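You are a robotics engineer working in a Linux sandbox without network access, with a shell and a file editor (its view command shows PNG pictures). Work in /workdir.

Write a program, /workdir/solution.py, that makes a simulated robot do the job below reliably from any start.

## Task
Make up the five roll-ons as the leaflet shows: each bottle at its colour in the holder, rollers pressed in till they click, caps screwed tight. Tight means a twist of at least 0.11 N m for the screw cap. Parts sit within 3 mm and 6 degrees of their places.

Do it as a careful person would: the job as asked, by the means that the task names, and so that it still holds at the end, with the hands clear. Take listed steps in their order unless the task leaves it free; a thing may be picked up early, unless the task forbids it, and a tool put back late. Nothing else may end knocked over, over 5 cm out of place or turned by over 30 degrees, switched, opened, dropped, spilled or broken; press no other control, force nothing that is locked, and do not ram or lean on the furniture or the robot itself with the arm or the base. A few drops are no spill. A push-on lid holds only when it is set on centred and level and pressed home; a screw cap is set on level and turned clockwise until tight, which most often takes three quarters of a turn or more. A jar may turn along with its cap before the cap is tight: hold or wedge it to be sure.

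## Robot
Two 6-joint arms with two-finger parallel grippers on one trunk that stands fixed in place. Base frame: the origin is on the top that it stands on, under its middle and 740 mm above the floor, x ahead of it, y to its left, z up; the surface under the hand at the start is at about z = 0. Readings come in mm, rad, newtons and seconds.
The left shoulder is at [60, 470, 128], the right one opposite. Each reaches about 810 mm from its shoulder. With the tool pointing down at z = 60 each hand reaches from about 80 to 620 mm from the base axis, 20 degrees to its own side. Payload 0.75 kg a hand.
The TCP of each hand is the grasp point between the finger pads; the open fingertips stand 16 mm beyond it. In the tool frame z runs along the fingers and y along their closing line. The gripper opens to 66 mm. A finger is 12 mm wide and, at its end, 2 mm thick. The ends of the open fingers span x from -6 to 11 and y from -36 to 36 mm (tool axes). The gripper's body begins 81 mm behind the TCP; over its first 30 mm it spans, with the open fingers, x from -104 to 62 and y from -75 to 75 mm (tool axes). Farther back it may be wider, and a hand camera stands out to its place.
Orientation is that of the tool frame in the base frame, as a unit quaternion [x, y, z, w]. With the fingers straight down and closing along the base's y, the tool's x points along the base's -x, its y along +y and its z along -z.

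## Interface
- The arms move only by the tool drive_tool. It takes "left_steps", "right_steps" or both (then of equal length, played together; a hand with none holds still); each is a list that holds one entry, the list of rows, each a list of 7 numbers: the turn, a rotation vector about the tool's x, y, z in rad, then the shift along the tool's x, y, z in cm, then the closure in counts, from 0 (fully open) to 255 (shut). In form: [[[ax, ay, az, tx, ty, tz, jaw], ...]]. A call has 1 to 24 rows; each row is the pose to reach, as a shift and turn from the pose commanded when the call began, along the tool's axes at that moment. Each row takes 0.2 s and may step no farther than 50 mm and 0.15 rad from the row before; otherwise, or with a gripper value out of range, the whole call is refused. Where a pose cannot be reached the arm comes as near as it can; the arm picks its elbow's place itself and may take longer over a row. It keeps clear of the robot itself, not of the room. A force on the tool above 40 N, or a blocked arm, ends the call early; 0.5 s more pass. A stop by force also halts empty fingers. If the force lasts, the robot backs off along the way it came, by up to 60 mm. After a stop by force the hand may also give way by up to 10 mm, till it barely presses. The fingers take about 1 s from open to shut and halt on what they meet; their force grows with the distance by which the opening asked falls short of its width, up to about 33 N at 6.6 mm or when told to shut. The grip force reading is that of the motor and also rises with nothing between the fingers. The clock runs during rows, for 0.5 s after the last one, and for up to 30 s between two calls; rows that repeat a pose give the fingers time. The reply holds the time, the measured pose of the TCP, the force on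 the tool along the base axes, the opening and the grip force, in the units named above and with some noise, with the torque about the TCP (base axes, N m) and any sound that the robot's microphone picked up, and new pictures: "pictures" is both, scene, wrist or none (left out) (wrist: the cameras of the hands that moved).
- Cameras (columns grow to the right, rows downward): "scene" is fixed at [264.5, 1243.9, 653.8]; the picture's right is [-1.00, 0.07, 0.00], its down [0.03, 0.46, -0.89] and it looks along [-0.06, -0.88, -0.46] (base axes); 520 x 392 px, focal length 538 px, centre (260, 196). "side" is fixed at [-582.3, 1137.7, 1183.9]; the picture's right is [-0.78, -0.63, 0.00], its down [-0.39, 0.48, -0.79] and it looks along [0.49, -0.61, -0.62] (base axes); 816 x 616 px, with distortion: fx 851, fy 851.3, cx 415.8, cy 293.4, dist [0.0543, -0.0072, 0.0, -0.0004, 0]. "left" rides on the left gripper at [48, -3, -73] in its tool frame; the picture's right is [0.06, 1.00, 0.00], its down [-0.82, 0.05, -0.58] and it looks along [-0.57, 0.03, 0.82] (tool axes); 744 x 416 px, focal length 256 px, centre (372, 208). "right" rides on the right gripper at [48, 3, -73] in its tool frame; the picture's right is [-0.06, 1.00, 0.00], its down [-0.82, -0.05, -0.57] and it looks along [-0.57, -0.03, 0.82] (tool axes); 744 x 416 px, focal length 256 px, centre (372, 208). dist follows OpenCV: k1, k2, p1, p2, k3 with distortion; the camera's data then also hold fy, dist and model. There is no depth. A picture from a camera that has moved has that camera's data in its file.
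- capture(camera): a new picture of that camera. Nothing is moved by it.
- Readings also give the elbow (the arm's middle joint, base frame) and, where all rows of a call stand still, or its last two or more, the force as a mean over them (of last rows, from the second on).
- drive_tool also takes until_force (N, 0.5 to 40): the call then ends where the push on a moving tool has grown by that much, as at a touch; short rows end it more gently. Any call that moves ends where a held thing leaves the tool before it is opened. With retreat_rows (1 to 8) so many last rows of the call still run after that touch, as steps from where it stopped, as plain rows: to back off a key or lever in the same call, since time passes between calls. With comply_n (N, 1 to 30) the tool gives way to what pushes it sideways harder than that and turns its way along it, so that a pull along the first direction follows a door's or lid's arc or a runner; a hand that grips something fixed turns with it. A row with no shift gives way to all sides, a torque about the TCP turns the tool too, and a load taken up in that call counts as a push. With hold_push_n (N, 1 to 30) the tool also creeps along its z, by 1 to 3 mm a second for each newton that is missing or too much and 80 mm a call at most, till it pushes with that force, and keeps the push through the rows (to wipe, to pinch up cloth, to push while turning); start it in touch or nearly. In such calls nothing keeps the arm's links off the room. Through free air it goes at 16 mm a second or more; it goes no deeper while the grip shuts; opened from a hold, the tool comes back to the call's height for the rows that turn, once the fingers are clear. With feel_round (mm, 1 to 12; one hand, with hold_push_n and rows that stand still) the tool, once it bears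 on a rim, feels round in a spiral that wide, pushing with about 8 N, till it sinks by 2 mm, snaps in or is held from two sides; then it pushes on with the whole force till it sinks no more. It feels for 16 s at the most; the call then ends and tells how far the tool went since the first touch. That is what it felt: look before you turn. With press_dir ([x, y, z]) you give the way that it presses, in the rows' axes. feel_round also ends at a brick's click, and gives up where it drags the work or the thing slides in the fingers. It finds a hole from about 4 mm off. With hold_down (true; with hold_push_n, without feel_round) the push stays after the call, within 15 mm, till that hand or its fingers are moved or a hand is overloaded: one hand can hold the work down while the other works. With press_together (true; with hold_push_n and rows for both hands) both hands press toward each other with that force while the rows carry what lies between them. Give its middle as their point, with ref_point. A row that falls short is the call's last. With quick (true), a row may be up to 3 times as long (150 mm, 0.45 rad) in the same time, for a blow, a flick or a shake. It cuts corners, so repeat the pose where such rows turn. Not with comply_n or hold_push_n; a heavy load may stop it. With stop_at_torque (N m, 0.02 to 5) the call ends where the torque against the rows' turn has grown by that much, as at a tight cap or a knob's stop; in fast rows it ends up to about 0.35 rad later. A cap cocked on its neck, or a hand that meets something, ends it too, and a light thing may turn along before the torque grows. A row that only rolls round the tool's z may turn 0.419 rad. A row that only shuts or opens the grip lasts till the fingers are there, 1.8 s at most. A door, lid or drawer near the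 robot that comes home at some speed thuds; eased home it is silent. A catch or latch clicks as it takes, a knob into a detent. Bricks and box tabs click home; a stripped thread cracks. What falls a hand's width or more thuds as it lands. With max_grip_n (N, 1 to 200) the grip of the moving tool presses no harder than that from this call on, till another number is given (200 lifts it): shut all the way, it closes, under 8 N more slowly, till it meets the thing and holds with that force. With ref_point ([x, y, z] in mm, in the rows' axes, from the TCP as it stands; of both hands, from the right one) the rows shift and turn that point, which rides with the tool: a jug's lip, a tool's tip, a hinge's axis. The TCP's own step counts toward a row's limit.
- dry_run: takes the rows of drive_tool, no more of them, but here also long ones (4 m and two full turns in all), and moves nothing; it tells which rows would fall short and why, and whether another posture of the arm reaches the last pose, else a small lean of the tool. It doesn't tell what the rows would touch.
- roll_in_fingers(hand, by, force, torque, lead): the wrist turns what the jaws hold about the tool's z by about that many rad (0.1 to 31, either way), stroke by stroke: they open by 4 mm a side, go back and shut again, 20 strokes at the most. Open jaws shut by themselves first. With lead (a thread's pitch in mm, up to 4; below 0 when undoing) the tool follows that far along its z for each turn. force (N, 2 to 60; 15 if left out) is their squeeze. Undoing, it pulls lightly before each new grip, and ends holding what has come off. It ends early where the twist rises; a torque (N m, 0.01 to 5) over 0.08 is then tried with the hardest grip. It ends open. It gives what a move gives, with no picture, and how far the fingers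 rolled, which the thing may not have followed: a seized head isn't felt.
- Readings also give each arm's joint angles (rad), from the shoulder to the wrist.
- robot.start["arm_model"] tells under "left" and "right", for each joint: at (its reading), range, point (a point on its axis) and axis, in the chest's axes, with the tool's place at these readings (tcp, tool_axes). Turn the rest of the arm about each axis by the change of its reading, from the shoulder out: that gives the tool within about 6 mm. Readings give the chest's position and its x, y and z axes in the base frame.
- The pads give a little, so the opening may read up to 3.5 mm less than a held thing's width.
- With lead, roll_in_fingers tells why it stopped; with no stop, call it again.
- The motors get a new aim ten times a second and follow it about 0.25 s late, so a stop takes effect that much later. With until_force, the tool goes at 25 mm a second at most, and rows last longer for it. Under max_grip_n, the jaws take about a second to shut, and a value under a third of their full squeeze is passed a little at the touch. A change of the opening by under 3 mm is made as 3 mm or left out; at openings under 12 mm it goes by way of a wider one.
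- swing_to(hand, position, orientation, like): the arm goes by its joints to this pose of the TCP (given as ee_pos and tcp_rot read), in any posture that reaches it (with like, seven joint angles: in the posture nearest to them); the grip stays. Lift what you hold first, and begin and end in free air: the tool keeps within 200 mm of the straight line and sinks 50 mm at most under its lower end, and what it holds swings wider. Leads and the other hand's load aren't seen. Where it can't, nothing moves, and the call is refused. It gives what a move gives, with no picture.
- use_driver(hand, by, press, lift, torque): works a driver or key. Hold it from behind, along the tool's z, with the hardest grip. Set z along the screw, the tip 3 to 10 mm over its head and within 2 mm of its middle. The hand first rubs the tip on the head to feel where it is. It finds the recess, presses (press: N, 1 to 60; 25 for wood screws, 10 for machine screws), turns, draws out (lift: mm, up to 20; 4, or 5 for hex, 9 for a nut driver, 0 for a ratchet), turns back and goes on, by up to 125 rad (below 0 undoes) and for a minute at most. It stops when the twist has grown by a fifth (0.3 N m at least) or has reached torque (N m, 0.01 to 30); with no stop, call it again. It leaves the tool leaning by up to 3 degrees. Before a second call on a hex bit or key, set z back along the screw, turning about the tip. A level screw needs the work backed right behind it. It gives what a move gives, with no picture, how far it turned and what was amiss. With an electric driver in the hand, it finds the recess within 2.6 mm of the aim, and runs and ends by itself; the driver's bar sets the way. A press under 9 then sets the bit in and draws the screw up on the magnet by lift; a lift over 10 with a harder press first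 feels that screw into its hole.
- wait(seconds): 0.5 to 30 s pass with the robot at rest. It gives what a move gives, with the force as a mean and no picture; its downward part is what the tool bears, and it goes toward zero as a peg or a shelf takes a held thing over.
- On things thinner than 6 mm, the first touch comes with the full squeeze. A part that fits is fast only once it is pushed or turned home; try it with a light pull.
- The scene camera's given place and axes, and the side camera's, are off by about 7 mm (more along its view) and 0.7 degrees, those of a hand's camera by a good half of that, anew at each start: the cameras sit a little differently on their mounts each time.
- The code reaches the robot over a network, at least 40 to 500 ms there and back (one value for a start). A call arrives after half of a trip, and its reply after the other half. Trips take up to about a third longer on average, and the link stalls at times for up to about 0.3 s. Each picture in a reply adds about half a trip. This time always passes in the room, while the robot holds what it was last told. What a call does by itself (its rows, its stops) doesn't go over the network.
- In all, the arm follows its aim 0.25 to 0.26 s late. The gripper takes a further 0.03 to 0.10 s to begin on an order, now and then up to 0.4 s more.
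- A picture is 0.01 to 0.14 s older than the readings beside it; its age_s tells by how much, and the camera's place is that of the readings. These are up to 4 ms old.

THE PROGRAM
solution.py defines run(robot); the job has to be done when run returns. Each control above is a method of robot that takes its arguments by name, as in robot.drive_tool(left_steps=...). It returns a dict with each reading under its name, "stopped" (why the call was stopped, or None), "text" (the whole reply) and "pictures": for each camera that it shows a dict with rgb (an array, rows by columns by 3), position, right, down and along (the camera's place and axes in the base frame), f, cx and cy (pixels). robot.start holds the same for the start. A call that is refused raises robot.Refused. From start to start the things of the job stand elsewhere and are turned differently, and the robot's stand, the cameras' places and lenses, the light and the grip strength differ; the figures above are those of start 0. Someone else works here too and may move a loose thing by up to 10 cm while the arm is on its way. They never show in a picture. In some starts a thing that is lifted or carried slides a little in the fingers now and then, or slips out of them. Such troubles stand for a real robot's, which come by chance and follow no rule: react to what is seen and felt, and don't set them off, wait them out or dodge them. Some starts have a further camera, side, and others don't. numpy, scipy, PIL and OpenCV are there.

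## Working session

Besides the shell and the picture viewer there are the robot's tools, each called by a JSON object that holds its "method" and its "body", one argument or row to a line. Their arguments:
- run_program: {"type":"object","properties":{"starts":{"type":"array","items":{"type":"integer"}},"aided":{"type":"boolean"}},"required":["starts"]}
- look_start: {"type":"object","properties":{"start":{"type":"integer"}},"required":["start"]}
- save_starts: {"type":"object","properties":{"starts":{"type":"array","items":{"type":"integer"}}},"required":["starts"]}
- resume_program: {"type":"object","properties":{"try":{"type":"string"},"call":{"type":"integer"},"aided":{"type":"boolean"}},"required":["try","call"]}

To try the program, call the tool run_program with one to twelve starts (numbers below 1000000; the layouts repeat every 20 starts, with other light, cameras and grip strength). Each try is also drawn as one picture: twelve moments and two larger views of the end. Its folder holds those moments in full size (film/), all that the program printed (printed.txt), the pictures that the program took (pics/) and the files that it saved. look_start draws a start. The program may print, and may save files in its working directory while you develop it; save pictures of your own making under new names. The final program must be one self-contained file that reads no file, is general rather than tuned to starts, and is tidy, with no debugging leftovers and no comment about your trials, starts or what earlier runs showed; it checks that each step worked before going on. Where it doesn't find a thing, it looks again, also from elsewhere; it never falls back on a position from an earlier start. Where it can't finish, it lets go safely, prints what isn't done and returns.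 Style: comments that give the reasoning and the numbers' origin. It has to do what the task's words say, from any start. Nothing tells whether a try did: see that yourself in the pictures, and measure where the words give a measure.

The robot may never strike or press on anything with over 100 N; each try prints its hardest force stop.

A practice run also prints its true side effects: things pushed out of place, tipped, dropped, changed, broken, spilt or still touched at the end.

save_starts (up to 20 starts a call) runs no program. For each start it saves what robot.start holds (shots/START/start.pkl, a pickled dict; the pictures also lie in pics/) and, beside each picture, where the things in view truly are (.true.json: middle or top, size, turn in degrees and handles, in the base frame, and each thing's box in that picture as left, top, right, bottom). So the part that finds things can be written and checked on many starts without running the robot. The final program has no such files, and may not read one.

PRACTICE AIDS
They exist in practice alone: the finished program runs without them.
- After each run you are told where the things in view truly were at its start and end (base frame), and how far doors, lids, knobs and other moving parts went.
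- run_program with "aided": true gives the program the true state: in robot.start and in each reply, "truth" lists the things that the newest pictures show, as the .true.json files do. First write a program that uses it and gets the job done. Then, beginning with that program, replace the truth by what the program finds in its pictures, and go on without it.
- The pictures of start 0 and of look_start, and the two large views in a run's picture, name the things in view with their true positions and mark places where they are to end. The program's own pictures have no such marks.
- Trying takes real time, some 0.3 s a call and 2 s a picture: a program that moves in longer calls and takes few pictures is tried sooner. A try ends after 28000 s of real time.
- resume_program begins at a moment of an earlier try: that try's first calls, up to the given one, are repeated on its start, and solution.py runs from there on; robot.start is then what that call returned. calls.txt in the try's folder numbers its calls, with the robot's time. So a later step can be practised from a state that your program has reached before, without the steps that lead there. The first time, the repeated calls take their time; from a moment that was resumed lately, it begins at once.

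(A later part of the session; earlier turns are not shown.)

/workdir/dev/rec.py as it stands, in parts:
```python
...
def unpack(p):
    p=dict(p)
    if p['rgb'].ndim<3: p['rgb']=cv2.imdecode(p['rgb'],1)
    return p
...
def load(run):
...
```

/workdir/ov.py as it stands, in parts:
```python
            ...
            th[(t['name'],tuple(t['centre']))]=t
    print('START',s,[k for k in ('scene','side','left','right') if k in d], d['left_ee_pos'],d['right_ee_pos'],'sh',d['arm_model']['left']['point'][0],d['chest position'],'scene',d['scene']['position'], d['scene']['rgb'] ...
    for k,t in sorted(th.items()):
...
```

```bash
cd /workdir; cat > dev/kin.py <<'E'
import numpy as np
from scipy.spatial.transform import Rotation as Rot
def rv(v):
    v=np.asarray(v,float); a=np.linalg.norm(v)
    if a<1e-12: return np.eye(3)
    x,y,z=v/a; K=np.array([[0,-z,y],[z,0,-x],[-y,x,0]])
    return np.eye(3)+np.sin(a)*K+(1-np.cos(a))*K@K
def lg(R): return Rot.from_matrix(R).as_rotvec()
J6=[0,1,3,4,5,6]
class Kin:
    def __init__(s,start,h):
        m=start['arm_model'][h]; o=np.array([0,0,128.])
        s.at=np.array(m['at'])[J6]; s.pt=np.array(m['point'])[J6]+o; s.ax=np.array(m['axis'])[J6]; s.ax/=np.linalg.norm(s.ax,axis=1)[:,None]
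        s.p=np.array(m['tcp'])+o; U,_,V=np.linalg.svd(np.array(m['tool_axes']).T); s.R=U@V
        s.rng=np.array(m['range'])[J6]
    def fk(s,q,full=False):
        R=np.eye(3); t=np.zeros(3); P=[];A=[]
        for i in range(6):
            P.append(R@s.pt[i]+t); A.append(R@s.ax[i])
            Ri=rv(s.ax[i]*(q[i]-s.at[i])); t=t+R@(s.pt[i]-Ri@s.pt[i]); R=R@Ri
        p=R@s.p+t
        if full: return p,R@s.R,np.array(P),np.array(A)
        return p,R@s.R
    def jac(s,q):
        p,R,P,A=s.fk(q,True); return np.vstack([np.cross(A,p-P).T,A.T])
    def ik(s,p,R,q):
        q=np.array(q,float)
        for i in range(20):
            p1,R1=s.fk(q); e=np.r_[p-p1,lg(R@R1.T)]
            if np.abs(e[:3]).max()<1e-3 and np.abs(e[3:]).max()<1e-6: break
            d=np.linalg.solve(s.jac(q),e); q+=d*min(1,0.3/np.abs(d).max())
        return q
E
cat > dev/a1.py <<'E'
import sys; from rec import *; from kin import *
np.set_printoptions(precision=1,suppress=True,linewidth=200)
L=load(sys.argv[1]); st=L[0][2]
for h in ('left',):
    K=Kin(st,h)
    print(K.fk(np.zeros(6),True))
    cmd=(np.array(st[h+'_ee_pos']),Rot.from_quat(st[h+'_tcp_rot']).as_matrix()); qp=None;qcp=None
    n=0
    for name,k,r in L[1:]:
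        if h+'_steps' not in k: continue
        row=k[h+'_steps'][0][-1]; cmd=(cmd[0]+cmd[1]@np.array(row[3:6])*10,cmd[1]@rv(row[:3]))
        q=np.array(r[h+'_joint angles'])[J6]; p=np.array(r[h+'_ee_pos']); R=Rot.from_quat(r[h+'_tcp_rot']).as_matrix()
        fe=K.fk(q)[0]-p
        q=K.ik(p,R,q); qc=K.ik(*cmd,q); J=K.jac(q)
        tau=J[:3].T@np.array(r[h+'_wrist_force'])/1000+J[3:].T@np.array(r[h+'_moment'])
        if qp is not None and n<42: print(n,'dq',1000*(q-qp),'err',1000*(qc-q),'tau',np.round(tau*10,1),'fk',fe)
        qp=q; n+=1
E
cd dev; python3 a1.py 003_start13
```

```text
(array([119.6, 470. , 927.8]), array([[ 1.,  0., -0.],
       [-0.,  1.,  0.],
       [ 0., -0.,  1.]]), array([[ 60. , 470. ,  80. ],
       [ 60. , 470. , 128. ],
       [119.5, 470. , 428. ],
       [119.5, 470. , 628. ],
       [119.5, 470. , 728. ],
       [119.6, 470. , 832.8]]), array([[ 0.,  0., -1.],
       [-0.,  1.,  0.],
       [-0.,  1., -0.],
       [ 0.,  0., -1.],
       [-0.,  1.,  0.],
       [ 0.,  0., -1.]]))
1 dq [ -86.7  163.   -18.3  142.2 -103.5  988.2] err [ -1.6   9.7 -10.8  -1.1  -3.1  15.3] tau [ 0.1  7.9 20.9 -1.6 15.8 -0.6] fk [ 0.6 -0.   0.5]
2 dq [ 165.3  -33.9   28.5 -132.3  -36.4  305.6] err [ -1.5  -6.3 -16.8 -10.8  11.1  10.9] tau [ -0.2  -3.4 -22.4   0.4 -18.7  -0.3] fk [0.3 0.  0.6]
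3 dq [  48.6   -2.4   81.1  -10.8  -78.5 -166.3] err [  5.6 -13.3   2.2   0.2  -1.   -3.8] tau [  6.5  -3.5 -22.    2.8 -17.6   0.5] fk [-0.2  0.2  0.1]
4 dq [ -51.4 -361.8  443.1   41.5 -247.   154.9] err [-6.1 -6.7 -2.6  5.7  1.   7.3] tau [ -1.2   0.9 -16.4  -0.7 -11.8  -0.6] fk [ 0.1 -0.1  0.1]
5 dq [  18.6  306.5 -478.2  -40.8  323.9 -883. ] err [  6.   10.6 -14.4  -0.5   5.8  -9.9] tau [ 0.9  8.4 20.1  1.2 13.6  0.5] fk [ 0.2  0.1 -0.1]
6 dq [-229.5 -177.   440.1    1.9 -252.8 -341.2] err [-6.  -8.2  6.2 -2.4 -6.2 -9.7] tau [  3.1   0.6 -15.7   2.3 -11.7   0.7] fk [-0.2 -0.2 -0. ]
7 dq [-11.8 -60.7   2.8 268.8  48.6 -45.7] err [ -3.8 -13.   11.8   7.6  -5.1  -4.8] tau [ -3.3   0.6 -14.8   0.4 -11.8   0.5] fk [-0.  -0.2  0.4]
8 dq [ 273.5  320.8 -645.5 -271.6  326.1 -685.4] err [  1.8  13.7 -18.4  -0.    4.7  -8.1] tau [-1.4 11.4 21.7 -0.1 15.5  0.6] fk [-0.4  0.   0.1]
9 dq [  1.    5.2 -11.3  -4.3   4.9  -3.8] err [ -1.   10.3 -10.2   4.3   1.2  -6.1] tau [-2.7 -0.4 12.8 -0.7 13.6  0.7] fk [-0.1  0.   0.3]
10 dq [-0.2  4.4 -4.3  0.1  2.8 -2. ] err [-2.6  7.8 -9.1  4.2 -0.2 -5.8] tau [ 3.   9.3 23.3  2.1 18.5  0.5] fk [-0.2 -0.   0.8]
11 dq [  0.7   8.  -17.4  -1.5   8.   -2.1] err [-6.8  3.4  1.8  5.7 -5.5 -7.3] tau [ 4.2 -1.3 11.1  2.3 12.8  0.5] fk [-0.1  0.1 -0.4]
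12 dq [-1.2  0.6 -1.   2.8  0.4 -0.9] err [-3.8  1.   6.1  2.8 -7.2 -4.6] tau [-5.6  9.9 19.5 -1.2 14.3  0.7] fk [-0.2  0.2 -0.4]
13 dq [ 0.4 -0.4  6.4 -1.5 -7.4  0.3] err [-0.7 -2.2  6.1  4.3 -2.6 -1.3] tau [ -1.5 -11.3 -13.5  -0.3  -7.    0.3] fk [-0.3  0.  -0.2]
14 dq [ 0.1  2.5 -0.7  0.2  3.9  0.2] err [ 2.8 -8.3 13.1  4.1 -9.2  2.2] tau [-1.9  3.1  1.8 -0.8 -0.2 -0.6] fk [-0.1  0.  -0. ]
15 dq [ 4.3 -1.6  3.8  0.  -2.2 -0.2] err [  2.1 -10.2  15.5   4.1  -9.6   5.9] tau [ -4.2  -2.1 -10.6  -1.9  -9.7  -1.1] fk [-0.2  0.1 -0.3]
16 dq [ 4.4 -0.4  4.  -1.3 -2.2  4.3] err [  1.4 -13.3  17.5   5.4 -10.1   5.3] tau [ -1.8  -9.2 -20.6  -0.5 -16.3  -0.9] fk [-0.2 -0.1 -0.2]
17 dq [ -0.8  -4.8  24.8   1.8 -10.2   2.1] err [  0.9 -18.3   9.7   3.6  -7.1   2. ] tau [ -4.7 -12.2 -27.4  -1.7 -20.6  -0.4] fk [-0.2  0.  -0.1]
18 dq [ 0.  -4.6  9.6  0.  -5.1  0.1] err [ -0.4 -23.3  16.7   3.6  -9.1   0.6] tau [ -3.7  -6.7 -22.7  -1.5 -18.7   0. ] fk [-0.2 -0.1 -0.2]
19 dq [ -0.1 -13.4  25.    0.  -11.6  -0.1] err [ -1.6 -19.3   7.9   3.6  -4.3  -0.5] tau [ -0.2  -7.7 -24.    0.5 -19.3  -0. ] fk [-0.2 -0.2  0.4]
20 dq [ 0.6 -1.2  2.5 -1.3  0.2  0.5] err [ -2.1 -17.5  -2.2   5.    2.6  -1. ] tau [  0.1   2.4 -10.7   0.1 -12.4   0.2] fk [-0.2 -0.3  0.5]
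21 dq [-0.2  0.1 -1.7  0.2  7.3 -0.2] err [ -1.9 -16.9  -8.4   4.7   2.5  -0.8] tau [ 0.  12.5  2.5  0.3 -5.3 -0. ] fk [-0.3 -0.1  0. ]
22 dq [  0.4   1.3 -22.3   0.   21.    0.3] err [ -2.3 -16.7  -2.1   4.7  -4.   -1.1] tau [-2.9 12.1 10.6 -0.9  3.5 -0. ] fk [-0.1 -0.2 -0.3]
23 dq [-1.  -2.2 -5.6  1.5  9.1 -0.9] err [ -1.3 -12.7 -13.2   3.3   1.6  -0.2] tau [-1.2 10.5  6.3  0.1 -0.2 -0. ] fk [-0.3 -0.1 -0.4]
24 dq [  0.9   2.7 -30.2  -1.6  23.3   0.6] err [ -2.2 -13.1  -0.3   4.9  -6.6  -0.8] tau [ 0.7 11.5 11.6  0.4  4.9 -0.1] fk [-0.3  0.1  0.8]
25 dq [ -0.2  -2.5   4.6   0.9 -14.8  -0. ] err [ -2.  -12.8  12.4   4.   -6.8  -0.8] tau [  2.2 -10.1 -20.3   1.1 -14.8  -0. ] fk [-0.2  0.2  0.3]
26 dq [  0.2   0.4  13.   -1.4 -11.9   0.1] err [ -2.2 -15.1  16.1   5.3  -9.6  -0.9] tau [  1.4  -2.2 -13.7   0.7 -12.3  -0.1] fk [-0.3 -0.1  0.2]
27 dq [ -0.5  -1.6  17.5   1.4 -17.4  -0.3] err [ -1.7 -15.1  14.6   4.   -6.8  -0.6] tau [  1.5  -4.7 -17.7   0.8 -14.8  -0.1] fk [-0.2 -0.1  0.1]
28 dq [ -0.3   1.   14.9   0.1 -13.1  -0.2] err [ -1.4 -17.3  15.1   3.8  -7.9  -0.4] tau [  0.8  -7.5 -21.7   0.6 -17.1  -0.1] fk [-0.4 -0.1  0.2]
29 dq [-39.6 -47.3 124.1  -0.7 -73.3 304.6] err [ -6.3 -24.4  17.7   4.8  -7.    6.7] tau [  1.5  -3.7 -20.8  -0.3 -17.2  -1. ] fk [-0.2 -0.2  0.2]
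30 dq [ -46.7  -42.8  224.   151.3  -81.  1054.4] err [ -4.9 -16.3   6.6   6.3   1.    9.5] tau [  1.3   1.7 -17.5   0.8 -15.2  -0.7] fk [ 0.1 -0.1  0. ]
31 dq [   9.    60.8 -331.6 -142.5  155.3  474.5] err [  7.3  10.2 -14.4  -4.    4.7  10.6] tau [-2.8  5.5 18.  -1.  14.6 -0.8] fk [ 0.4  0.5 -0.3]
32 dq [-115.4 -280.7  489.8   -1.9 -201.1 -809.2] err [ 0.4 -7.1 -2.3 -1.9  2.5 -7.1] tau [ -1.4   1.3 -16.4  -0.2 -12.9   0.7] fk [ 0.1  0.2 -0. ]
33 dq [  -34.4   134.6   -72.2   153.3     1.9 -1265.6] err [ -4.3   8.6 -10.4  -1.2   1.6  -7.6] tau [ 2.4  3.8 18.9 -0.5 12.8  0.9] fk [-0.1  0.3  0.1]
34 dq [  25.6  -77.9   90.  -149.4  -71.6  413.6] err [  7.  -14.4   6.7  -6.1  -3.5  11. ] tau [ -0.5   0.  -17.8  -0.  -13.3  -0.5] fk [ 0.5 -0.   0.2]
35 dq [ -60.4   -2.9 -141.5   -4.   145.3 -794.2] err [-2.9 -4.  -6.  -2.7 -1.9 -6.9] tau [ 0.2 10.2 13.9  0.3  5.8  0.4] fk [ 0.4  0.3 -0.2]
36 dq [129.5  93.6 -77.4 -56.2  63.6 -62.2] err [-1.8  1.7  2.3 -5.7  3.7 -6.5] tau [-1.   8.9 19.6  0.8 11.5  0.6] fk [-0.   0.4 -0.2]
37 dq [ 0.1  3.2 -4.8 -4.8  5.8 -2.7] err [-3.8  0.2  4.3 -1.1 -1.1 -5.7] tau [4.  2.8 6.7 2.4 4.1 0.7] fk [-0.2  0.1 -0.2]
38 dq [-0.2  0.1  0.1 -0.1 -0.4 -1.7] err [-5.5  1.9  1.4 -1.2  0.2 -5.9] tau [ 4.  -1.9 -2.6  2.6 -0.5  0.8] fk [-0.3  0.1 -0.1]
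39 dq [-3.4  1.1 -1.5 -0.4  0.2 -4.6] err [-5.8  4.2 -2.9 -1.2  2.  -5. ] tau [ 2.4 -2.3  3.2  1.3  3.9  0.6] fk [-0.5 -0.1 -0. ]
40 dq [ 0.2  1.3 -2.  -1.   3.3  0.2] err [-4.2  1.1  2.   0.  -2.3 -3.3] tau [3.2 2.  9.3 2.4 6.  0.8] fk [-0.6 -0.2 -0.2]
41 dq [-0.5 -0.7  0.9  1.  -2.9 -0.5] err [-0.  -1.7  6.8 -0.6 -1.4  0.9] tau [  0.2  -7.2 -11.    0.1  -4.9  -0.3] fk [-0.6 -0.2 -0.2]
```

```bash
cd /workdir/dev; cat > vis0.py <<'E'
import numpy as np,cv2
from kin import *
COL=['red','yellow','green','blue','purple']
HUE=[2,43,105,216,285]
class V:
    def __init__(s,pic):
        s.rgb=pic['rgb']; s.f=pic['f']; s.c=np.array([pic['cx'],pic['cy']])
        U,_,Vt=np.linalg.svd(np.array([pic['right'],pic['down'],pic['along']]).T); s.R=U@Vt; s.p=np.array(pic['position'],float)
        s.im=cv2.GaussianBlur(s.rgb.astype(np.float32),(0,0),0.7)
    def proj(s,X,R=None,p=None):
        c=(X-(s.p if p is None else p))@(s.R if R is None else R); return c[...,:2]/c[...,2:]*s.f+s.c-0.5
    def plane(s,uv,z):
        d=np.concatenate([(uv+0.5-s.c)/s.f,np.ones(uv.shape[:-1]+(1,))],-1)@s.R.T
        return s.p+d*((z-s.p[2])/d[...,2:])
    def sample(s,uv):
        return cv2.remap(s.im,uv[...,0].astype(np.float32),uv[...,1].astype(np.float32),cv2.INTER_LINEAR,borderMode=cv2.BORDER_CONSTANT,borderValue=(np.nan,)*3)
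def classes(im):
    hsv=cv2.cvtColor(im/255,cv2.COLOR_RGB2HSV); h,s_,v=hsv[...,0],hsv[...,1],hsv[...,2]
    lab=np.full(h.shape,-1)
    ok=v>0.12
    lab[ok&(s_>0.55)&((h<16)|(h>345))]=0
    lab[ok&(s_>0.62)&(h>28)&(h<60)]=1
    lab[ok&(s_>0.35)&(h>80)&(h<150)]=2
    lab[ok&(s_>0.35)&(h>190)&(h<240)]=3
    lab[ok&(s_>0.25)&(h>255)&(h<325)]=4
    return lab
def patches(v):
    lab=classes(v.im); out=[]
    for k in range(5):
        n,cc,st,ce=cv2.connectedComponentsWithStats(cv2.morphologyEx((lab==k).astype(np.uint8),cv2.MORPH_OPEN,np.ones((3,3))))
        for i in range(1,n):
            x,y,w,h,a=st[i]
            if a<60 or x==0 or y==0 or x+w==lab.shape[1] or y+h==lab.shape[0]: continue
            c=cv2.findContours((cc==i).astype(np.uint8),cv2.RETR_EXTERNAL,cv2.CHAIN_APPROX_NONE)[0][0][:,0].astype(float)
            P=v.plane(c,32)[:,:2].astype(np.float32)
            if np.abs(P).max()>1000: continue
            (cx,cy),(a,b),an=cv2.minAreaRect(P); A=cv2.contourArea(P)
            if a<b: a,b,an=b,a,an+90
            if 24<a<42 and 10<b<21 and A>0.78*a*b: out.append((k,np.array([cx,cy]),np.radians(an)))
    return out
def holder_edges(g):
    pitch,pw,ph,py,kw,ky,L,W=g; X=[];N=[];K=[]
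    def rect(cx,cy,w,h,kind,step):
        for nx,ny in ((1,0),(-1,0),(0,1),(0,-1)):
            l=h if nx else w; n=step[0] if nx else step[1]
            t=(np.arange(n)+0.5)/n*(l-3)-(l-3)/2
            for a in t: X.append([cx+nx*w/2+a*abs(ny),cy+ny*h/2+a*abs(nx),32]); N.append([nx,ny,0]); K.append(kind)
    for i in range(5):
        rect((i-2)*pitch,py,pw,ph,i,(6,12)); rect((i-2)*pitch,ky,kw,kw,5,(8,8))
    rect(0,0,L,W,6,(16,50))
    return np.array(X,float),np.array(N,float),np.array(K)
G0=[58,32,15,-25.5,34,5,296,76]
def search(v,X,N,w,R,p):
    uv=v.proj(X,R,p); T=np.cross([0,0,1.],N); t=v.proj(X+0.1*T,R,p)-uv; t/=np.linalg.norm(t,axis=1)[:,None]
    n=np.c_[t[:,1],-t[:,0]]; n*=np.sign(np.sum(n*(v.proj(X+0.1*N,R,p)-uv),1))[:,None]
    s=np.arange(-w-3,w+3.01,0.5)
    pr=sum(v.sample(uv[:,None]+s[None,:,None]*n[:,None]+k*t[:,None]) for k in(-1,0,1))/3
    return uv,n,s,pr
def measure(v,X,N,K,w,R,p):
    uv,n,s,pr=search(v,X,N,w,R,p)
    lab=classes(np.nan_to_num(pr).astype(np.float32))
    g=np.linalg.norm(pr[:,7:-5]-pr[:,5:-7],axis=2); s2=s[6:-6]
    inn=lab[:,:-12]; out=lab[:,12:]; dark=np.minimum(pr[:,:-12].max(2),pr[:,12:].max(2))<38
    ok=np.where((K<5)[:,None],(inn==K[:,None])&(out==-1),(inn==-1)&(out==-1))&~dark
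    g=np.nan_to_num(g); i=np.argmax(g*ok,1); r=np.arange(len(X)); ii=np.clip(i,1,len(s2)-2)
    a,b,c=g[r,ii-1],g[r,ii],g[r,ii+1]
    good=ok[r,i]&(i==ii)&(b>=a)&(b>=c)&(b>6)&~np.isnan(pr).any((1,2))
    d=s2[ii]+0.25*(a-c)/np.minimum(a-2*b+c,-1e-6)
    return uv+d[:,None]*n,n,good
def fit_holder(v,g=G0):
    """camera pose in holder frame"""
    P=patches(v); best=[]
    for k,c,a in P:
        for k2,c2,a2 in P:
            if k2<=k: continue
            d=(c2-c)/(k2-k); l=np.linalg.norm(d)
            if not 48<l<70 or abs(np.sin(a-np.arctan2(d[1],d[0])))>0.25: continue
            m=[(k3,c3) for k3,c3,a3 in P if np.linalg.norm(c+(k3-k)*d-c3)<8]
            if len(m)>len(best): best=m
    if len(best)<2: return None
    ks=np.array([k for k,c in best]); C=np.array([c for k,c in best]); d,o=np.polyfit(ks-2,C,1); l=np.linalg.norm(d); u=d/l
    Rh=np.array([[u[0],-u[1],0],[u[1],u[0],0],[0,0,1]])
    R=Rh.T@v.R; p=Rh.T@(v.p-np.r_[o,32])*g[0]/l+[0,g[3],32]; R0=R.copy()
    X,N,K=holder_edges(g)
    for it,w in enumerate((10,6,4,2.5,2.5,2)):
        front=((X-p)@R)[:,2]>20
        obs,n,good=measure(v,X,N,K,w,R,p); good&=front
        if it<3: good&=K<5
        for _ in range(4):
            res=lambda x:np.sum((v.proj(X[good],rv(x[3:])@R,p+x[:3])-obs[good])*n[good],1)
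            r=res(np.zeros(6)); J=np.array([(res(e*1e-5)-r)/1e-5 for e in np.eye(6)]).T
            W=1/(1+(r/(w/5))**2); H=J.T@(J*W[:,None]); b=J.T@(W*r)
            H[3:,3:]+=np.eye(3)*100; b[3:]+=100*lg(R@R0.T)
            x=-np.linalg.solve(H+1e-9*np.eye(6),b); R=rv(x[3:])@R; p=p+x[:3]
    good[good]=np.abs(r)<1
    return R,p,obs,n,good,np.sqrt(np.mean(r[np.abs(r)<1]**2)),len(best)
E
cat > a2.py <<'E'
import sys,pickle; from rec import *; from vis0 import *
np.set_printoptions(precision=2,suppress=True,linewidth=200)
D=[]
for run in ('003_start3','003_start6','003_start13'):
    L=load(run); st=L[0][2]; last=st; hist={h:[] for h in ('left','right')}
    for name,k,r in L[1:]:
        if 'left_ee_pos' in r:
            last=r
            for h in hist: hist[h].append(np.array(r[h+'_joint angles'])[J6])
        for h,pic in r.get('pictures',{}).items():
            v=V(unpack(pic)); f=fit_holder(v)
            if f is None or f[6]<3: continue
            D.append(dict(run=run,h=h,R=v.R,p=v.p,fit=f,last={k:v for k,v in last.items() if k!='pictures'},hist=np.array(hist[h]),cap=name))
    print(run,len(D),np.array([d['fit'][5] for d in D if d['run']==run]))
pickle.dump(D,open('D.pkl','wb'))
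from scipy.optimize import least_squares
# geometry
def res(x,ret=False):
    X,N,K=holder_edges([*x[:6],x[6],x[7]]); out=[]
    X[K<5,2]+=0
    for i,d in enumerate(D):
        R,p,obs,n,good=d['fit'][:5]
        def rr(y):
            c=(X[good]-p-y[:3])@(rv(y[3:])@R); u=c[:,:2]/c[:,2:]; u=u*(1+x[11]*np.sum(u*u,1))[:,None]
            return np.sum((u*x[8]+x[9:11]-obs[good])*n[good],1)
        r=rr(np.zeros(6)); J=np.array([(rr(e*1e-5)-r)/1e-5 for e in np.eye(6)]).T
        out.append(r-J@np.linalg.lstsq(J,r,rcond=None)[0])
    return np.r_[np.concatenate(out),(x[0]-58)*1000]
ALL=D
for run in ('003_start3','003_start6','003_start13'):
  for h in ('left','right'):
    D=[d for d in ALL if d['run']==run and d['h']==h]
    s=least_squares(res,[*G0,256,371.5,207.5,0],max_nfev=5); print(run,h,len(D),s.x,s.x[-1]*100,np.std(s.fun))
E
time python3 a2.py
```

```text
003_start3 37 [0.28 0.32 0.29 0.3  0.28 0.29 0.31 0.29 0.32 0.27 0.29 0.37 0.36 0.28 0.32 0.35 0.25 0.31 0.34 0.29 0.32 0.34 0.29 0.28 0.4  0.32 0.34 0.35 0.31 0.27 0.4  0.34 0.35 0.34 0.39 0.29 0.32]
003_start6 65 [0.37 0.36 0.36 0.46 0.38 0.36 0.33 0.4  0.36 0.38 0.33 0.39 0.36 0.4  0.31 0.31 0.37 0.34 0.28 0.3  0.35 0.3  0.38 0.32 0.35 0.4  0.33 0.33]
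003_start13 110 [0.34 0.36 0.36 0.31 0.25 0.31 0.29 0.33 0.36 0.4  0.24 0.3  0.27 0.33 0.25 0.27 0.27 0.3  0.28 0.27 0.41 0.3  0.27 0.35 0.42 0.35 0.33 0.25 0.29 0.32 0.35 0.34 0.28 0.34 0.28 0.35 0.31 0.33 0.32
 0.35 0.26 0.32 0.35 0.31 0.33]
003_start3 left 25 [ 58.    31.98  14.98 -24.86  33.92   5.48 295.8   75.65 257.71 371.19 208.82   0.  ] 0.011071995615390701 0.2562756451796656
003_start3 right 12 [ 58.    31.96  14.91 -24.79  34.02   5.64 295.73  75.87 256.94 371.64 208.97   0.  ] 0.05907216031004078 0.23888879786138334
003_start6 left 20 [ 58.    31.82  14.8  -24.92  34.01   5.51 295.88  75.76 255.56 371.5  208.03   0.  ] 0.089451909671379 0.2782011862768586
003_start6 right 8 [ 58.    32.11  15.02 -24.92  33.97   5.4  295.75  75.43 251.28 370.92 205.36   0.  ] 0.020898805198430893 0.28548669031989504
003_start13 left 30 [ 58.    32.02  14.93 -25.22  34.03   5.35 295.82  76.01 255.3  371.56 207.4   -0.  ] -0.05074187668587889 0.2812361584266447
003_start13 right 15 [ 58.    31.97  14.88 -25.31  34.07   5.29 296.02  76.33 259.37 371.54 209.87   0.  ] 0.010549293799244809 0.25847955469752354
real	0m9.072s
user	0m10.676s
sys	0m0.517s
```

```bash
cd /workdir/dev; sed -i 's/G0=\[58,32,15,-25.5,34,5,296,76\]/G0=[58,32,15,-25,34,5.5,296,76]/' vis0.py; python3 a2.py >/dev/null; cat > a3.py <<'E'
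import sys,pickle; from rec import *; from vis0 import *
np.set_printoptions(precision=1,suppress=True,linewidth=200)
D=pickle.load(open('D.pkl','rb'))
for run in ('003_start3','003_start13'):
    st=load(run)[0][2]; H=[t for t in st['truth'] if 'holder' in t['name']][0]
    Rh=rv([0,0,np.radians(H['yaw'])]); ph=np.r_[H['centre'][:2],0]
    for h in ('left',):
        K=Kin(st,h); M=[]
        for d in D:
            if d['run']!=run or d['h']!=h: continue
            r=d['last']; q=np.array(r[h+'_joint angles'])[J6]; p=np.array(r[h+'_ee_pos']); R=Rot.from_quat(r[h+'_tcp_rot']).as_matrix()
            M.append(np.r_[R.T@(d['p']-p),lg(R.T@d['R'])])
        M=np.array(M); m=M.mean(0); print(run,h,np.round(m[:3],2),np.round(m[3:]*1000,2),M.std(0)*[1,1,1,1e3,1e3,1e3]); Rm=rv(m[3:])
        for d in D:
            if d['run']!=run or d['h']!=h: continue
            q=np.array(d['last'][h+'_joint angles'])[J6]
            R=d['R']@Rm.T; p=d['p']-R@m[:3]; q=K.ik(p,R,q)
            Rt=Rh@d['fit'][0]@Rm.T; pt=ph+Rh@d['fit'][1]-Rt@m[:3]; qt=K.ik(pt,Rt,q)
            hs=d['hist']
            print(np.round(q,1),'dq',1000*(qt-q),'mv',np.sign(hs[-1]-hs[-2]).astype(int),'dp',pt-p,np.degrees(lg(Rt@R.T)))
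E
python3 a3.py
```

```text
003_start3 left [ 47.4  -3.1 -72.9] [-489.8 -461.9 1459.4] [0.3 0.3 0.1 1.  0.9 0.8]
[1.1 0.4 1.3 0.  1.5 0.1] dq [ 33.7 -28.5  43.7  17.5 -83.6  64.4] mv [ 1  1 -1 -1  1 -1] dp [-14.4 -14.3   0.7] [-4.  -0.8  1.9]
[1.1 0.5 1.1 0.  1.5 1. ] dq [ 20.1 -27.4  46.8  28.9 -87.5  46.1] mv [ 1  1 -1  0  1  1] dp [-11.4 -13.    0.2] [-4.2 -0.1  1.7]
[ 1.1  0.9  0.4 -0.1  2.   0.1] dq [ 29.4  -0.8 -21.6  18.  -55.7  47.8] mv [-1  1 -1 -1  1 -1] dp [-12.2 -17.3   2.5] [-4.4 -1.6  0.6]
[ 1.   0.5  1.1 -0.   1.5 -0.9] dq [ 30.  -44.5 106.7  19.4 -95.   61.2] mv [-1 -1  1  1 -1 -1] dp [-19.   -4.5  -9.9] [-2.2  0.1  1.9]
[ 1.1  0.4  1.3 -0.   1.5 -0.1] dq [ 37.7 -28.7  44.8  13.5 -85.6  65. ] mv [ 1 -1  1  1 -1  1] dp [-15.6 -14.5   0.5] [-4.  -0.9  1.6]
[ 1.1  0.6  1.1 -0.   1.4  0.2] dq [ 23.3 -20.9  37.4  25.7 -81.9  53.1] mv [ 1  1 -1 -1  1 -1] dp [-12.6 -13.9   0.3] [-4. -0.  2.]
[1.1 0.5 1.2 0.1 1.2 1.3] dq [ 14.7 -24.4  37.5  27.1 -81.8  42.1] mv [-1 -1  1  1 -1  1] dp [ -7.5 -12.    3.8] [-4.2 -0.2  2.2]
[1.  0.5 1.2 0.  1.4 1. ] dq [ 20.5 -30.1  48.5  23.9 -87.9  48. ] mv [ 1  1 -1 -1  1  1] dp [ -9.8 -12.9   1.3] [-4.1 -0.7  1.8]
[ 1.1  0.5  1.2 -0.   1.6  0.6] dq [ 19.8 -20.3  36.1  40.6 -82.6  49.8] mv [ 1 -1  1 -1  1 -1] dp [-12.3 -14.2  -3.2] [-4.3 -0.   2. ]
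[ 1.1  0.6  1.1 -0.   1.4 -0.1] dq [ 24.2 -26.4  46.2  24.3 -84.2  54.3] mv [ 1  1 -1  1 -1 -1] dp [-13.3 -13.1   0.6] [-4.  -0.1  1.9]
[ 1.   0.5  1.1  0.   1.5 -1. ] dq [  29.2  -48.6   76.8   21.  -100.5   57.4] mv [-1 -1  1  1  1 -1] dp [-14.9 -11.7   1.5] [-4.2 -0.9  1.7]
[ 1.1  0.7  0.9 -0.1  1.9 -0.1] dq [  29.1  -41.2   77.4   28.2 -103.2   58.6] mv [ 1  1 -1 -1  1  1] dp [-15.1 -12.6  -5.2] [-4.  -1.1  1.2]
[ 1.1  0.7  0.9 -0.1  1.8 -0.1] dq [ 27.5 -35.5  66.8  31.1 -96.   58.8] mv [ 0  0  1  0 -1  0] dp [-15.  -12.6  -5.1] [-3.9 -0.9  1.4]
[ 1.1  0.6  1.  -0.   1.5  1.1] dq [ 16.5 -24.1  42.9  31.7 -85.9  42. ] mv [ 1 -1  1  1 -1  1] dp [-10.4 -13.2   0.3] [-4.2  0.1  1.7]
[1.  0.8 0.6 0.2 1.7 0.3] dq [  23.8  -76.5  135.7   15.4 -139.5   34.4] mv [-1  1 -1  1  1 -1] dp [-11.9 -12.5   2.3] [-4.1 -1.3  1.8]
[1.  0.5 1.3 0.  1.4 1.1] dq [ 21.3 -25.1  38.3  25.8 -82.   48.6] mv [ 1 -1  1 -1 -1  1] dp [-10.  -13.6   1.4] [-4.2 -0.5  1.8]
[ 1.1  0.6  1.2 -0.   1.4  0.2] dq [ 24.1 -24.5  41.3  24.1 -81.9  55.3] mv [ 1  1 -1 -1 -1 -1] dp [-12.5 -13.5   0.8] [-4.  -0.3  2.1]
[1.1 0.4 1.3 0.  1.5 1.2] dq [ 23.5 -25.5  38.6  24.6 -80.8  51.7] mv [-1 -1  1  1  1  1] dp [-10.8 -13.5   1. ] [-4.1 -0.5  1.8]
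[ 1.1  0.4  1.3 -0.   1.5  1.2] dq [ 20.6 -23.6  34.3  30.1 -77.5  48.3] mv [ 0  0  1  0 -1  0] dp [-10.2 -13.4   1.3] [-4.2 -0.2  1.8]
[1.1 0.4 1.4 0.  1.2 1.5] dq [ 20.  -20.3  30.1  24.6 -78.1  49.5] mv [ 1  1  1  1 -1  1] dp [ -8.9 -13.    2.4] [-4.2 -0.2  2.2]
[ 1.1  0.5  1.3 -0.   1.3  0.7] dq [ 18.6 -22.9  38.2  32.  -83.3  50.4] mv [ 1  1 -1 -1  1 -1] dp [-10.4 -13.1   0.6] [-4.3 -0.   2.3]
[ 1.1  0.5  1.3 -0.   1.5  1.6] dq [ 14.1 -24.2  41.3  38.4 -83.8  41.6] mv [ 1  1 -1 -1  1  1] dp [ -9.7 -12.2  -2. ] [-4.3  0.   1.8]
[ 1.1  0.5  1.2 -0.   1.4  1.9] dq [ 10.5 -25.7  45.   36.  -85.7  37.5] mv [ 1  1 -1  1 -1  1] dp [ -8.3 -10.9   0.4] [-4.3  0.3  2. ]
[ 1.1  0.4  1.3 -0.   1.4  2.4] dq [ 21.3 -29.4  51.1  21.6 -92.6  48.6] mv [ 1 -1  1 -1  1  1] dp [-10.9 -11.   -0.6] [-4.3 -0.4  1.8]
[0.9 0.5 1.3 0.2 1.4 2.2] dq [  18.6  -46.4   71.4   19.6 -111.7   39.9] mv [-1  1 -1  1 -1 -1] dp [-7.2 -9.8  2.3] [-4.  -1.7  2.9]
003_start13 left [ 47.6  -3.2 -72.9] [-490.6 -462.1 1459. ] [0.4 0.2 0.2 1.1 0.9 0.9]
[1.  0.6 1.  0.1 1.6 2.1] dq [-24.3   1.8   6.   35.8   2.1 -65.8] mv [-1  1 -1  1 -1  1] dp [ 4.1  3.7 -1.5] [-1.2  1.9 -2.2]
[1.2 0.6 1.  0.  1.5 2.4] dq [-26.2  -4.   12.2  42.3   2.3 -70.2] mv [ 1 -1  1 -1 -1  1] dp [ 3.5  4.7 -1.3] [-0.5  2.5 -2.4]
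[1.2 0.6 1.1 0.  1.4 2.2] dq [-26.5  -4.6  11.6  39.7  -0.1 -67.9] mv [ 1 -1  1 -1 -1 -1] dp [ 4.5  4.3 -0.9] [-0.5  2.3 -2.1]
[1.2 0.5 1.1 0.  1.5 1.5] dq [-30.1  18.3 -27.   47.8  14.6 -70.9] mv [ 1  1 -1 -1  1 -1] dp [ 6.5 -0.8 -1. ] [-0.8  2.6 -2.3]
[1.  0.3 1.5 0.3 1.3 1.1] dq [-24.2  10.7  -9.5  41.2  -3.7 -62.8] mv [-1 -1  1  1  1 -1] dp [ 5.6 -2.4  0.3] [-2.2  1.1 -1.4]
[ 1.2  0.6  0.9 -0.   1.6  0.4] dq [-23.9  32.9 -53.5  60.3  20.7 -60.9] mv [ 1  1 -1 -1  1 -1] dp [ 2.7 -5.7 -0.9] [-1.3  3.2 -2.5]
[ 1.2  0.6  0.9 -0.   1.6  0.4] dq [-23.2  32.8 -53.9  58.8  22.2 -63.2] mv [ 0 -1  1  0 -1  0] dp [ 2.5 -5.7 -0.8] [-1.2  3.2 -2.5]
[ 1.2  0.6  1.  -0.   1.6  0.7] dq [-26.1  30.6 -48.3  55.6  20.8 -67.7] mv [-1 -1  1  0 -1  1] dp [ 4.5 -4.9 -1. ] [-1.2  3.  -2.4]
[1.1 0.5 1.3 0.1 1.5 1.8] dq [-27.7   9.   -9.2  41.   11.4 -68.3] mv [-1 -1  1  1 -1  1] dp [ 5.   1.2 -0.2] [-1.2  2.5 -1.9]
[1.2 0.6 0.9 0.  1.6 2.3] dq [-28.6  10.1 -11.1  43.6  17.  -72.5] mv [ 1  1 -1 -1  1  1] dp [ 5.2  3.3 -1.7] [-0.3  2.6 -2.7]
[1.  0.3 1.4 0.  1.4 1.4] dq [-29.9  11.3 -15.2  43.1   4.8 -70.3] mv [-1 -1  1 -1 -1 -1] dp [ 5.7 -0.3 -0.3] [-1.3  2.1 -2. ]
[1.  0.4 1.3 0.2 1.4 0.2] dq [-17.5  18.4 -24.   53.8   3.9 -58.3] mv [-1  1 -1  1  0 -1] dp [ 1.3 -6.5  0.1] [-2.4  2.4 -1.7]
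[1.  0.4 1.4 0.  1.4 0.6] dq [-23.1  17.9 -23.   51.2   2.  -67.9] mv [ 1 -1  1 -1 -1  1] dp [ 3.4 -4.7 -1.1] [-1.8  2.3 -1.9]
[ 1.   0.4  1.3  0.   1.5 -0.2] dq [-15.  -14.5  24.   55.4 -34.5 -58.4] mv [-1 -1 -1 -1  1 -1] dp [-2.8 -3.3 -0.2] [-3.1  1.7 -2.2]
[ 1.1  0.5  1.2 -0.1  1.6 -0.3] dq [-15.6  15.1 -20.1  59.7   4.7 -59.9] mv [ 1  1 -1 -1  1 -1] dp [-2.4 -5.4 -1.6] [-1.6  3.3 -2.2]
[ 1.1  0.4  1.2 -0.1  1.6 -0.3] dq [-14.4  18.7 -24.9  56.4   9.  -56.8] mv [ 0  0  1  0 -1  0] dp [-2.2 -5.7 -1.9] [-1.4  3.3 -2.1]
[ 1.2  0.5  1.2 -0.   1.4 -0.9] dq [-10.3   4.1  -4.4  59.6   3.2 -53.5] mv [ 1  1 -1  1 -1 -1] dp [-6.  -3.  -0.4] [-1.2  3.2 -2. ]
[ 1.   0.4  1.2  0.   1.5 -0.4] dq [-16.5  10.3 -12.7  61.7  -0.4 -63.5] mv [-1 -1  1  1  1  1] dp [-1.7 -5.2 -0.8] [-2.2  2.8 -2.4]
[ 1.2  0.6  1.  -0.   1.5  0.4] dq [-21.5  28.5 -44.7  57.2  19.5 -64.3] mv [ 1  1 -1 -1  1  1] dp [ 2.2 -5.3 -1.3] [-1.2  3.1 -2.2]
[0.8 0.4 1.4 0.1 1.5 0.4] dq [-18.3  13.6 -15.9  48.3  -5.3 -58.7] mv [-1 -1  1  1  1 -1] dp [ 2.8 -5.3 -0.4] [-2.7  1.7 -1.8]
[1.1 0.6 1.  0.  1.6 1.8] dq [-31.   19.9 -29.8  46.5  21.9 -73.3] mv [ 1  1 -1 -1  1  1] dp [ 6.8  1.3 -1.1] [-0.7  2.7 -2.5]
[1.2 0.4 1.3 0.  1.4 0.7] dq [-23.4  14.4 -19.6  50.3  -1.3 -65.3] mv [ 1 -1  1  0 -1 -1] dp [ 3.2 -4.3 -0.9] [-1.6  2.5 -2. ]
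[1.2 0.4 1.3 0.  1.4 0.7] dq [-25.    3.1  -1.1  52.7 -18.2 -70.8] mv [ 0  0  1  0 -1  0] dp [ 2.9 -3.2 -0.8] [-2.1  2.3 -2.1]
[1.  0.6 1.1 0.  1.6 1.5] dq [-26.6  12.2 -13.7  40.3   6.4 -70. ] mv [-1  1 -1  1  1  1] dp [ 5.2  1.  -1.6] [-1.6  2.5 -2.1]
[1.2 0.5 1.2 0.  1.5 2.4] dq [-28.4   7.1  -9.4  42.5  21.1 -71.1] mv [ 1 -1  1 -1 -1  1] dp [ 4.2  3.9 -0.4] [-0.2  2.7 -2.2]
[1.1 0.7 0.7 0.1 1.9 1.4] dq [-28.2  50.9 -82.8  50.7  44.5 -58.6] mv [-1  1 -1  1  1 -1] dp [ 7.2 -2.6 -1.4] [-1.2  3.  -2.6]
[ 1.1  0.6  1.  -0.   1.6  0.5] dq [-22.7  21.6 -32.4  54.3   6.6 -62.8] mv [-1 -1  1 -1 -1 -1] dp [ 3.3 -4.6 -1.2] [-1.7  2.7 -2.3]
[ 0.9  0.4  1.4  0.   1.4 -0.5] dq [ -7.4 -19.   33.   49.8 -40.7 -46.7] mv [-1 -1  1  1 -1 -1] dp [-5.2 -3.7 -0.9] [-3.   1.3 -1.7]
[1.  0.5 1.2 0.  1.7 0.7] dq [-22.5  11.4 -11.   47.   -7.7 -65.2] mv [ 1  1 -1  1  1  1] dp [ 2.9 -3.5 -2. ] [-2.4  2.7 -2.1]
[1.  0.4 1.4 0.  1.3 0.3] dq [-19.9  20.6 -28.7  54.    7.3 -64.4] mv [ 0  0  1  0 -1  0] dp [ 2.5 -5.7 -1. ] [-1.8  2.4 -1.8]
```

```bash
cd /workdir/dev; cat > a4.py <<'E'
import sys,pickle; from rec import *; from vis0 import *
from scipy.optimize import least_squares
np.set_printoptions(precision=1,suppress=True,linewidth=220)
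D=pickle.load(open('D.pkl','rb')); X,N,KK=holder_edges(G0)
def mount(h):
    s=1 if h=='left' else -1
    return np.array([47.5,-3.1*s,-72.9]),rv([-0.4902,-0.462,1.4592]) if s>0 else None
def grav(K,q):
    p,R,P,A=K.fk(q,True); pts=[(P[1]+P[2])/2,(P[2]+P[4])/2,P[5]]; ms=[0.8,0.65,0.8]; first=[1,4,5]; t=np.zeros(6)
    for c,m,f in zip(pts,ms,first):
        for j in range(f+1 if f!=4 else 3): t[j]+=A[j]@np.cross(c-P[j],[0,0,-9.81*m])/1000
    return t
for run in ('003_start3','003_start6','003_start13'):
    st=load(run)[0][2]; H=[t for t in st['truth'] if 'holder' in t['name']][0]
    for h in ('left','right'):
        K=Kin(st,h); DD=[d for d in D if d['run']==run and d['h']==h]
        M=[]
        for d in DD:
            r=d['last']; p=np.array(r[h+'_ee_pos']); R=Rot.from_quat(r[h+'_tcp_rot']).as_matrix()
            M.append(np.r_[R.T@(d['p']-p),lg(R.T@d['R'])])
        m=np.mean(M,0); Rm=rv(m[3:]); 
        for d in DD:
            R=d['R']@Rm.T; p=d['p']-R@m[:3]; d['q']=K.ik(p,R,np.array(d['last'][h+'_joint angles'])[J6]); d['g']=grav(K,d['q'])
            R,p,obs,n,good=d['fit'][:5]
            def rr(y):
                c=(X[good]-p-y[:3])@(rv(y[3:])@R); return np.sum((c[:,:2]/c[:,2:]*256+[371.5,207.5]-obs[good])*n[good],1)
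            r=rr(np.zeros(6)); J=np.array([(rr(e*1e-5)-r)/1e-5 for e in np.eye(6)]).T
            C=np.linalg.inv(J.T@J)*0.6**2; d['C']=C; d['W']=np.linalg.cholesky(np.linalg.inv(C+np.diag([.15]*3+[.0007]*3)**2)).T
            b=np.zeros(6)
            for a,c in zip(d['hist'][:-1],d['hist'][1:]): b=np.clip(b-(c-a)/0.004,-1,1)
            d['b']=b
        for mode in range(4):
            def errs(x):
                Rh=rv([0,0,np.radians(H['yaw'])+x[2]/1000]); ph=np.r_[H['centre'][:2]+x[:2],0]; E=[]
                for d in DD:
                    q=d['q']+x[3:9]/1000
                    if mode>0: q=q+x[15:21]*d['g']/1000
                    if mode>1: q=q+x[21:27]*d['b']/1000
                    p,R=K.fk(q); pc=p+R@(m[:3]+x[9:12]); Rc=R@rv(x[12:15]/1000)@Rm
                    if mode>2:
                        Rb=rv(x[30:33]/1000); pc=K.pt[0]+Rb@(pc-K.pt[0])+x[27:30]; Rc=Rb@Rc
                    E.append(np.r_[Rh.T@(pc-ph)-d['fit'][1],lg(Rh.T@Rc@d['fit'][0].T)])
                return np.array(E)
            sig=np.r_[.3,.3,5,[50]*6,[3]*3,[8]*3,[5]*6,[5]*6,[3]*3,[5]*3]
            s=least_squares(lambda x:np.r_[np.concatenate([d['W']@e for d,e in zip(DD,errs(x))]),x/sig],np.zeros(33),loss='soft_l1',f_scale=2)
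            E=errs(s.x); x=s.x
            print(run[4:],h,mode,'cost %.1f'%(2*s.cost/len(DD)),'sd',np.median(np.abs(E),0)*1.48*[1,1,1,1e3,1e3,1e3],'off',x[3:9],'cam',x[9:15],'g',x[16:21],'b',x[21:27],x[27:] if mode>2 else '')
        print('   meas sd',np.median([np.sqrt(np.diag(d['C'])) for d in DD],0)*[1,1,1,1e3,1e3,1e3],np.round(m,4).tolist())
E
time python3 a4.py
```

```text
start3 left 0 cost 60.3 sd [0.5 1.6 0.6 6.9 1.4 1.9] off [ 20.5  -6.    8.9  34.4 -70.3   8.7] cam [-1.5 -2.7  0.3 -1.6  1.7  0.7] g [0. 0. 0. 0. 0.] b [0. 0. 0. 0. 0. 0.] 
start3 left 1 cost 59.9 sd [0.6 1.5 0.5 6.3 1.8 1.7] off [ 19.1 -20.2  18.1  34.2 -71.4   8.9] cam [-1.4 -2.9  1.3 -1.8  1.7  0.7] g [ 1.1 -0.6  4.2  3.7  0. ] b [0. 0. 0. 0. 0. 0.] 
start3 left 2 cost 57.3 sd [0.5 1.7 0.5 7.4 1.4 1.2] off [ 18.6 -19.   25.8  34.2 -69.9   8.5] cam [-1.6 -2.7  2.2 -1.3  1.8  0.7] g [ 0.5 -2.4  8.3  5.5 -0. ] b [ 0.   0.5  1.2 -0.2  0.9  1. ] 
start3 left 3 cost 44.4 sd [0.2 1.  0.3 6.8 0.8 0.8] off [-11.2   6.6 -12.6  49.1 -61.1  10.3] cam [-1.9 -2.5  1.  -1.4  2.9  0.6] g [-0.9  1.9  6.1  4.5  0. ] b [-0.2  0.2  0.7 -0.2  0.6  1.3] [-13.8   3.7  -1.5   8.  -18.4   0.1]
   meas sd [0.2 0.5 0.2 2.8 1.  0.5] [47.441, -3.0738, -72.8935, -0.4897, -0.4619, 1.4594]
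start3 right 0 cost 24.7 sd [ 0.6  4.1  0.5 20.6  1.7  2.2] off [ 23.9  10.6 -17.  -73.2   9.4 -66.2] cam [ 1.   0.4 -7.7 -6.3  0.2 -1.5] g [0. 0. 0. 0. 0.] b [0. 0. 0. 0. 0. 0.] 
start3 right 1 cost 23.5 sd [ 0.5  3.7  0.7 18.2  1.3  2.5] off [ 24.6  10.5 -38.2 -74.4  10.  -66.1] cam [ 1.   0.3 -7.  -6.5 -0.1 -1.5] g [-0.1  6.4  3.1  8.6  0. ] b [0. 0. 0. 0. 0. 0.] 
start3 right 2 cost 18.9 sd [ 0.5  3.1  0.7 14.5  1.3  0.8] off [ 25.8  19.5 -12.2 -76.1   9.7 -67.5] cam [ 0.9  0.5 -6.5 -5.9  0.3 -1.6] g [-1.3 -2.   3.9  6.   0. ] b [-0.3  0.8  2.3 -0.   1.6  1.4] 
start3 right 3 cost 9.5 sd [0.3 1.4 0.5 6.4 1.3 1.2] off [ 17.3  35.9  -8.9 -64.1   7.7 -66.8] cam [ 1.1  0.7 -7.2 -4.8  0.1 -1.6] g [-2.4 -5.  -0.3  4.5 -0. ] b [0.2 0.7 1.4 0.  1.5 1.2] [ -3.1  -2.5  -1.5  -3.2 -18.8   0.2]
   meas sd [0.2 0.7 0.2 3.9 1.2 0.4] [47.7167, 2.9152, -73.2018, -0.4687, -0.4979, 1.5744]
start6 left 0 cost 37.3 sd [ 0.6  2.3  0.9 13.6  3.8  4.6] off [  0.9  -1.2 -11.3 -17.9  26.3  51.3] cam [-1.4 -1.1  5.4  1.   2.4 -0.8] g [0. 0. 0. 0. 0.] b [0. 0. 0. 0. 0. 0.] 
start6 left 1 cost 36.0 sd [ 0.5  2.4  0.9 14.2  4.   3.9] off [  0.8   5.9 -38.4 -17.7  29.3  50.3] cam [-1.3 -1.1  6.3  0.8  2.1 -0.8] g [-1.   7.4  7.5 14.6  0. ] b [0. 0. 0. 0. 0. 0.] 
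start6 left 2 cost 25.9 sd [ 0.6  1.9  0.7 13.9  3.6  1.9] off [  1.    7.9 -28.8 -18.5  23.2  51.9] cam [-1.2 -1.2  4.4  0.4  2.4 -0.8] g [-1.3  6.2  0.9 14.7 -0. ] b [0.7 1.1 2.2 0.9 0.5 4.1] 
start6 left 3 cost 19.1 sd [0.7 1.6 0.5 5.7 3.5 1.3] off [ 5.7 -5.6 -5.4 -7.  29.3 47.3] cam [-1.2 -0.9  0.7  0.4  3.  -0.8] g [-0.7 -0.1  2.8 14.  -0. ] b [ 0.7  1.4  2.7 -0.2  1.1  3.7] [  5.2   0.5  -8.8   5.1 -16.3  -0. ]
   meas sd [0.2 0.7 0.2 3.9 1.3 0.5] [48.0009, -2.6075, -72.7864, -0.4896, -0.4612, 1.459]
start6 right 0 cost 31.3 sd [0.5 1.4 0.4 3.7 1.  3.6] off [ 20.2   7.7  -8.9 -61.5  17.9 -77.4] cam [-1.3  3.9 -1.3 -7.2 -7.6 -2.8] g [0. 0. 0. 0. 0.] b [0. 0. 0. 0. 0. 0.] 
start6 right 1 cost 30.0 sd [0.4 1.3 0.4 5.  1.1 3.7] off [ 19.7   0.6 -43.7 -61.5  17.  -77.3] cam [-1.2  4.4  0.1 -4.  -6.4 -2.8] g [ 0.5 11.1 -1.8  1.8  0. ] b [0. 0. 0. 0. 0. 0.] 
start6 right 2 cost 18.4 sd [0.3 1.3 0.3 4.5 0.7 1.2] off [  21.9   10.4 -102.1  -66.2   12.3  -74.8] cam [-1.1  3.7 -2.9 -7.2 -3.4 -2.7] g [-0.2 29.5 -4.   1.5 -0. ] b [ 0.9  0.9 -0.3  0.5 -0.7  3.6] 
start6 right 3 cost 17.5 sd [0.3 0.9 0.3 4.3 0.9 1.1] off [ 17.4   0.6 -81.8 -63.3  15.8 -76. ] cam [ -1.2   3.1  -1.2 -10.4  -3.6  -2.5] g [ 0.4 24.9 -3.6  3.2 -0. ] b [ 0.7  0.8 -0.3  0.8 -0.6  3.6] [-0.8  3.   0.3 -1.6 -3.7  0.2]
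   meas sd [0.1 0.3 0.2 2.1 0.7 0.3] [47.7949, 3.1951, -73.2521, -0.4687, -0.4973, 1.5738]
start13 left 0 cost 16.9 sd [ 0.5  1.4  0.4 10.7  2.7  2. ] off [-18.7   0.3   1.9  49.1   0.9 -56.5] cam [-5.3 -1.5  0.7  6.2 -7.1  1.8] g [0. 0. 0. 0. 0.] b [0. 0. 0. 0. 0. 0.] 
start13 left 1 cost 16.1 sd [0.5 1.2 0.4 8.4 3.  1.9] off [-18.9  -2.5  26.3  49.5   0.6 -55.6] cam [-5.3 -1.6  0.4  6.  -7.4  1.8] g [ 0.4 -7.3  1.  -4.5  0. ] b [0. 0. 0. 0. 0. 0.] 
start13 left 2 cost 14.7 sd [0.6 1.3 0.4 9.6 3.5 0.9] off [-18.6  -3.2  21.6  48.6   1.4 -55.6] cam [-5.4 -1.5  0.9  6.6 -6.8  1.8] g [ 0.4 -5.8 -1.4 -3.  -0. ] b [-0.1 -0.1  0.1  0.4 -0.   1.2] 
start13 left 3 cost 10.0 sd [0.2 1.  0.4 6.7 1.6 0.6] off [-14.3 -22.1   5.2  43.6  -2.1 -54. ] cam [-5.3 -1.5  3.2  7.2 -8.   1.8] g [ 0.8 -0.4 -0.1  0.8 -0. ] b [-0.2 -0.1  0.   0.1 -0.1  1.1] [ 0.4  1.4  5.8 16.8 16.3  0.1]
   meas sd [0.2 0.7 0.2 3.7 1.2 0.5] [47.6424, -3.2118, -72.8592, -0.4906, -0.4621, 1.459]
start13 right 0 cost 14.4 sd [0.3 1.5 0.3 6.7 1.3 1.5] off [-16.3   6.9  -6.8 -10.8  43.   -7. ] cam [-0.1  2.3  4.2  1.9 -0.1 -0.9] g [0. 0. 0. 0. 0.] b [0. 0. 0. 0. 0. 0.] 
start13 right 1 cost 13.9 sd [0.3 1.5 0.2 7.5 1.  1.6] off [-16.3  15.3 -11.5 -10.3  43.5  -7.1] cam [-0.1  2.2  3.9  1.7 -0.2 -0.9] g [-0.8  0.6  0.5 -0.3  0. ] b [0. 0. 0. 0. 0. 0.] 
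start13 right 2 cost 13.4 sd [0.2 1.5 0.2 7.5 1.  1.6] off [-16.   14.7 -14.8 -10.8  42.5  -6.9] cam [-0.1  2.3  3.6  2.   0.4 -0.9] g [-0.7  1.9  2.7 -0.3 -0. ] b [ 0.1  0.2  0.3 -0.2  0.   0.6] 
start13 right 3 cost 7.7 sd [0.3 0.9 0.2 5.5 0.7 0.8] off [ -4.7  -1.3  -4.7 -19.   47.   -6.2] cam [ 0.3  1.6  4.7 -1.5 -1.5 -0.7] g [ 0.3  0.9  2.7  0.5 -0. ] b [0.1 0.3 0.6 0.3 0.3 0.5] [ 5.5  1.3 -2.7  7.4 11.8 -0.1]
   meas sd [0.2 0.7 0.2 4.  1.1 0.4] [47.8377, 2.6795, -73.194, -0.4695, -0.4983, 1.5737]
real	0m52.769s
user	0m52.878s
sys	0m0.068s
```

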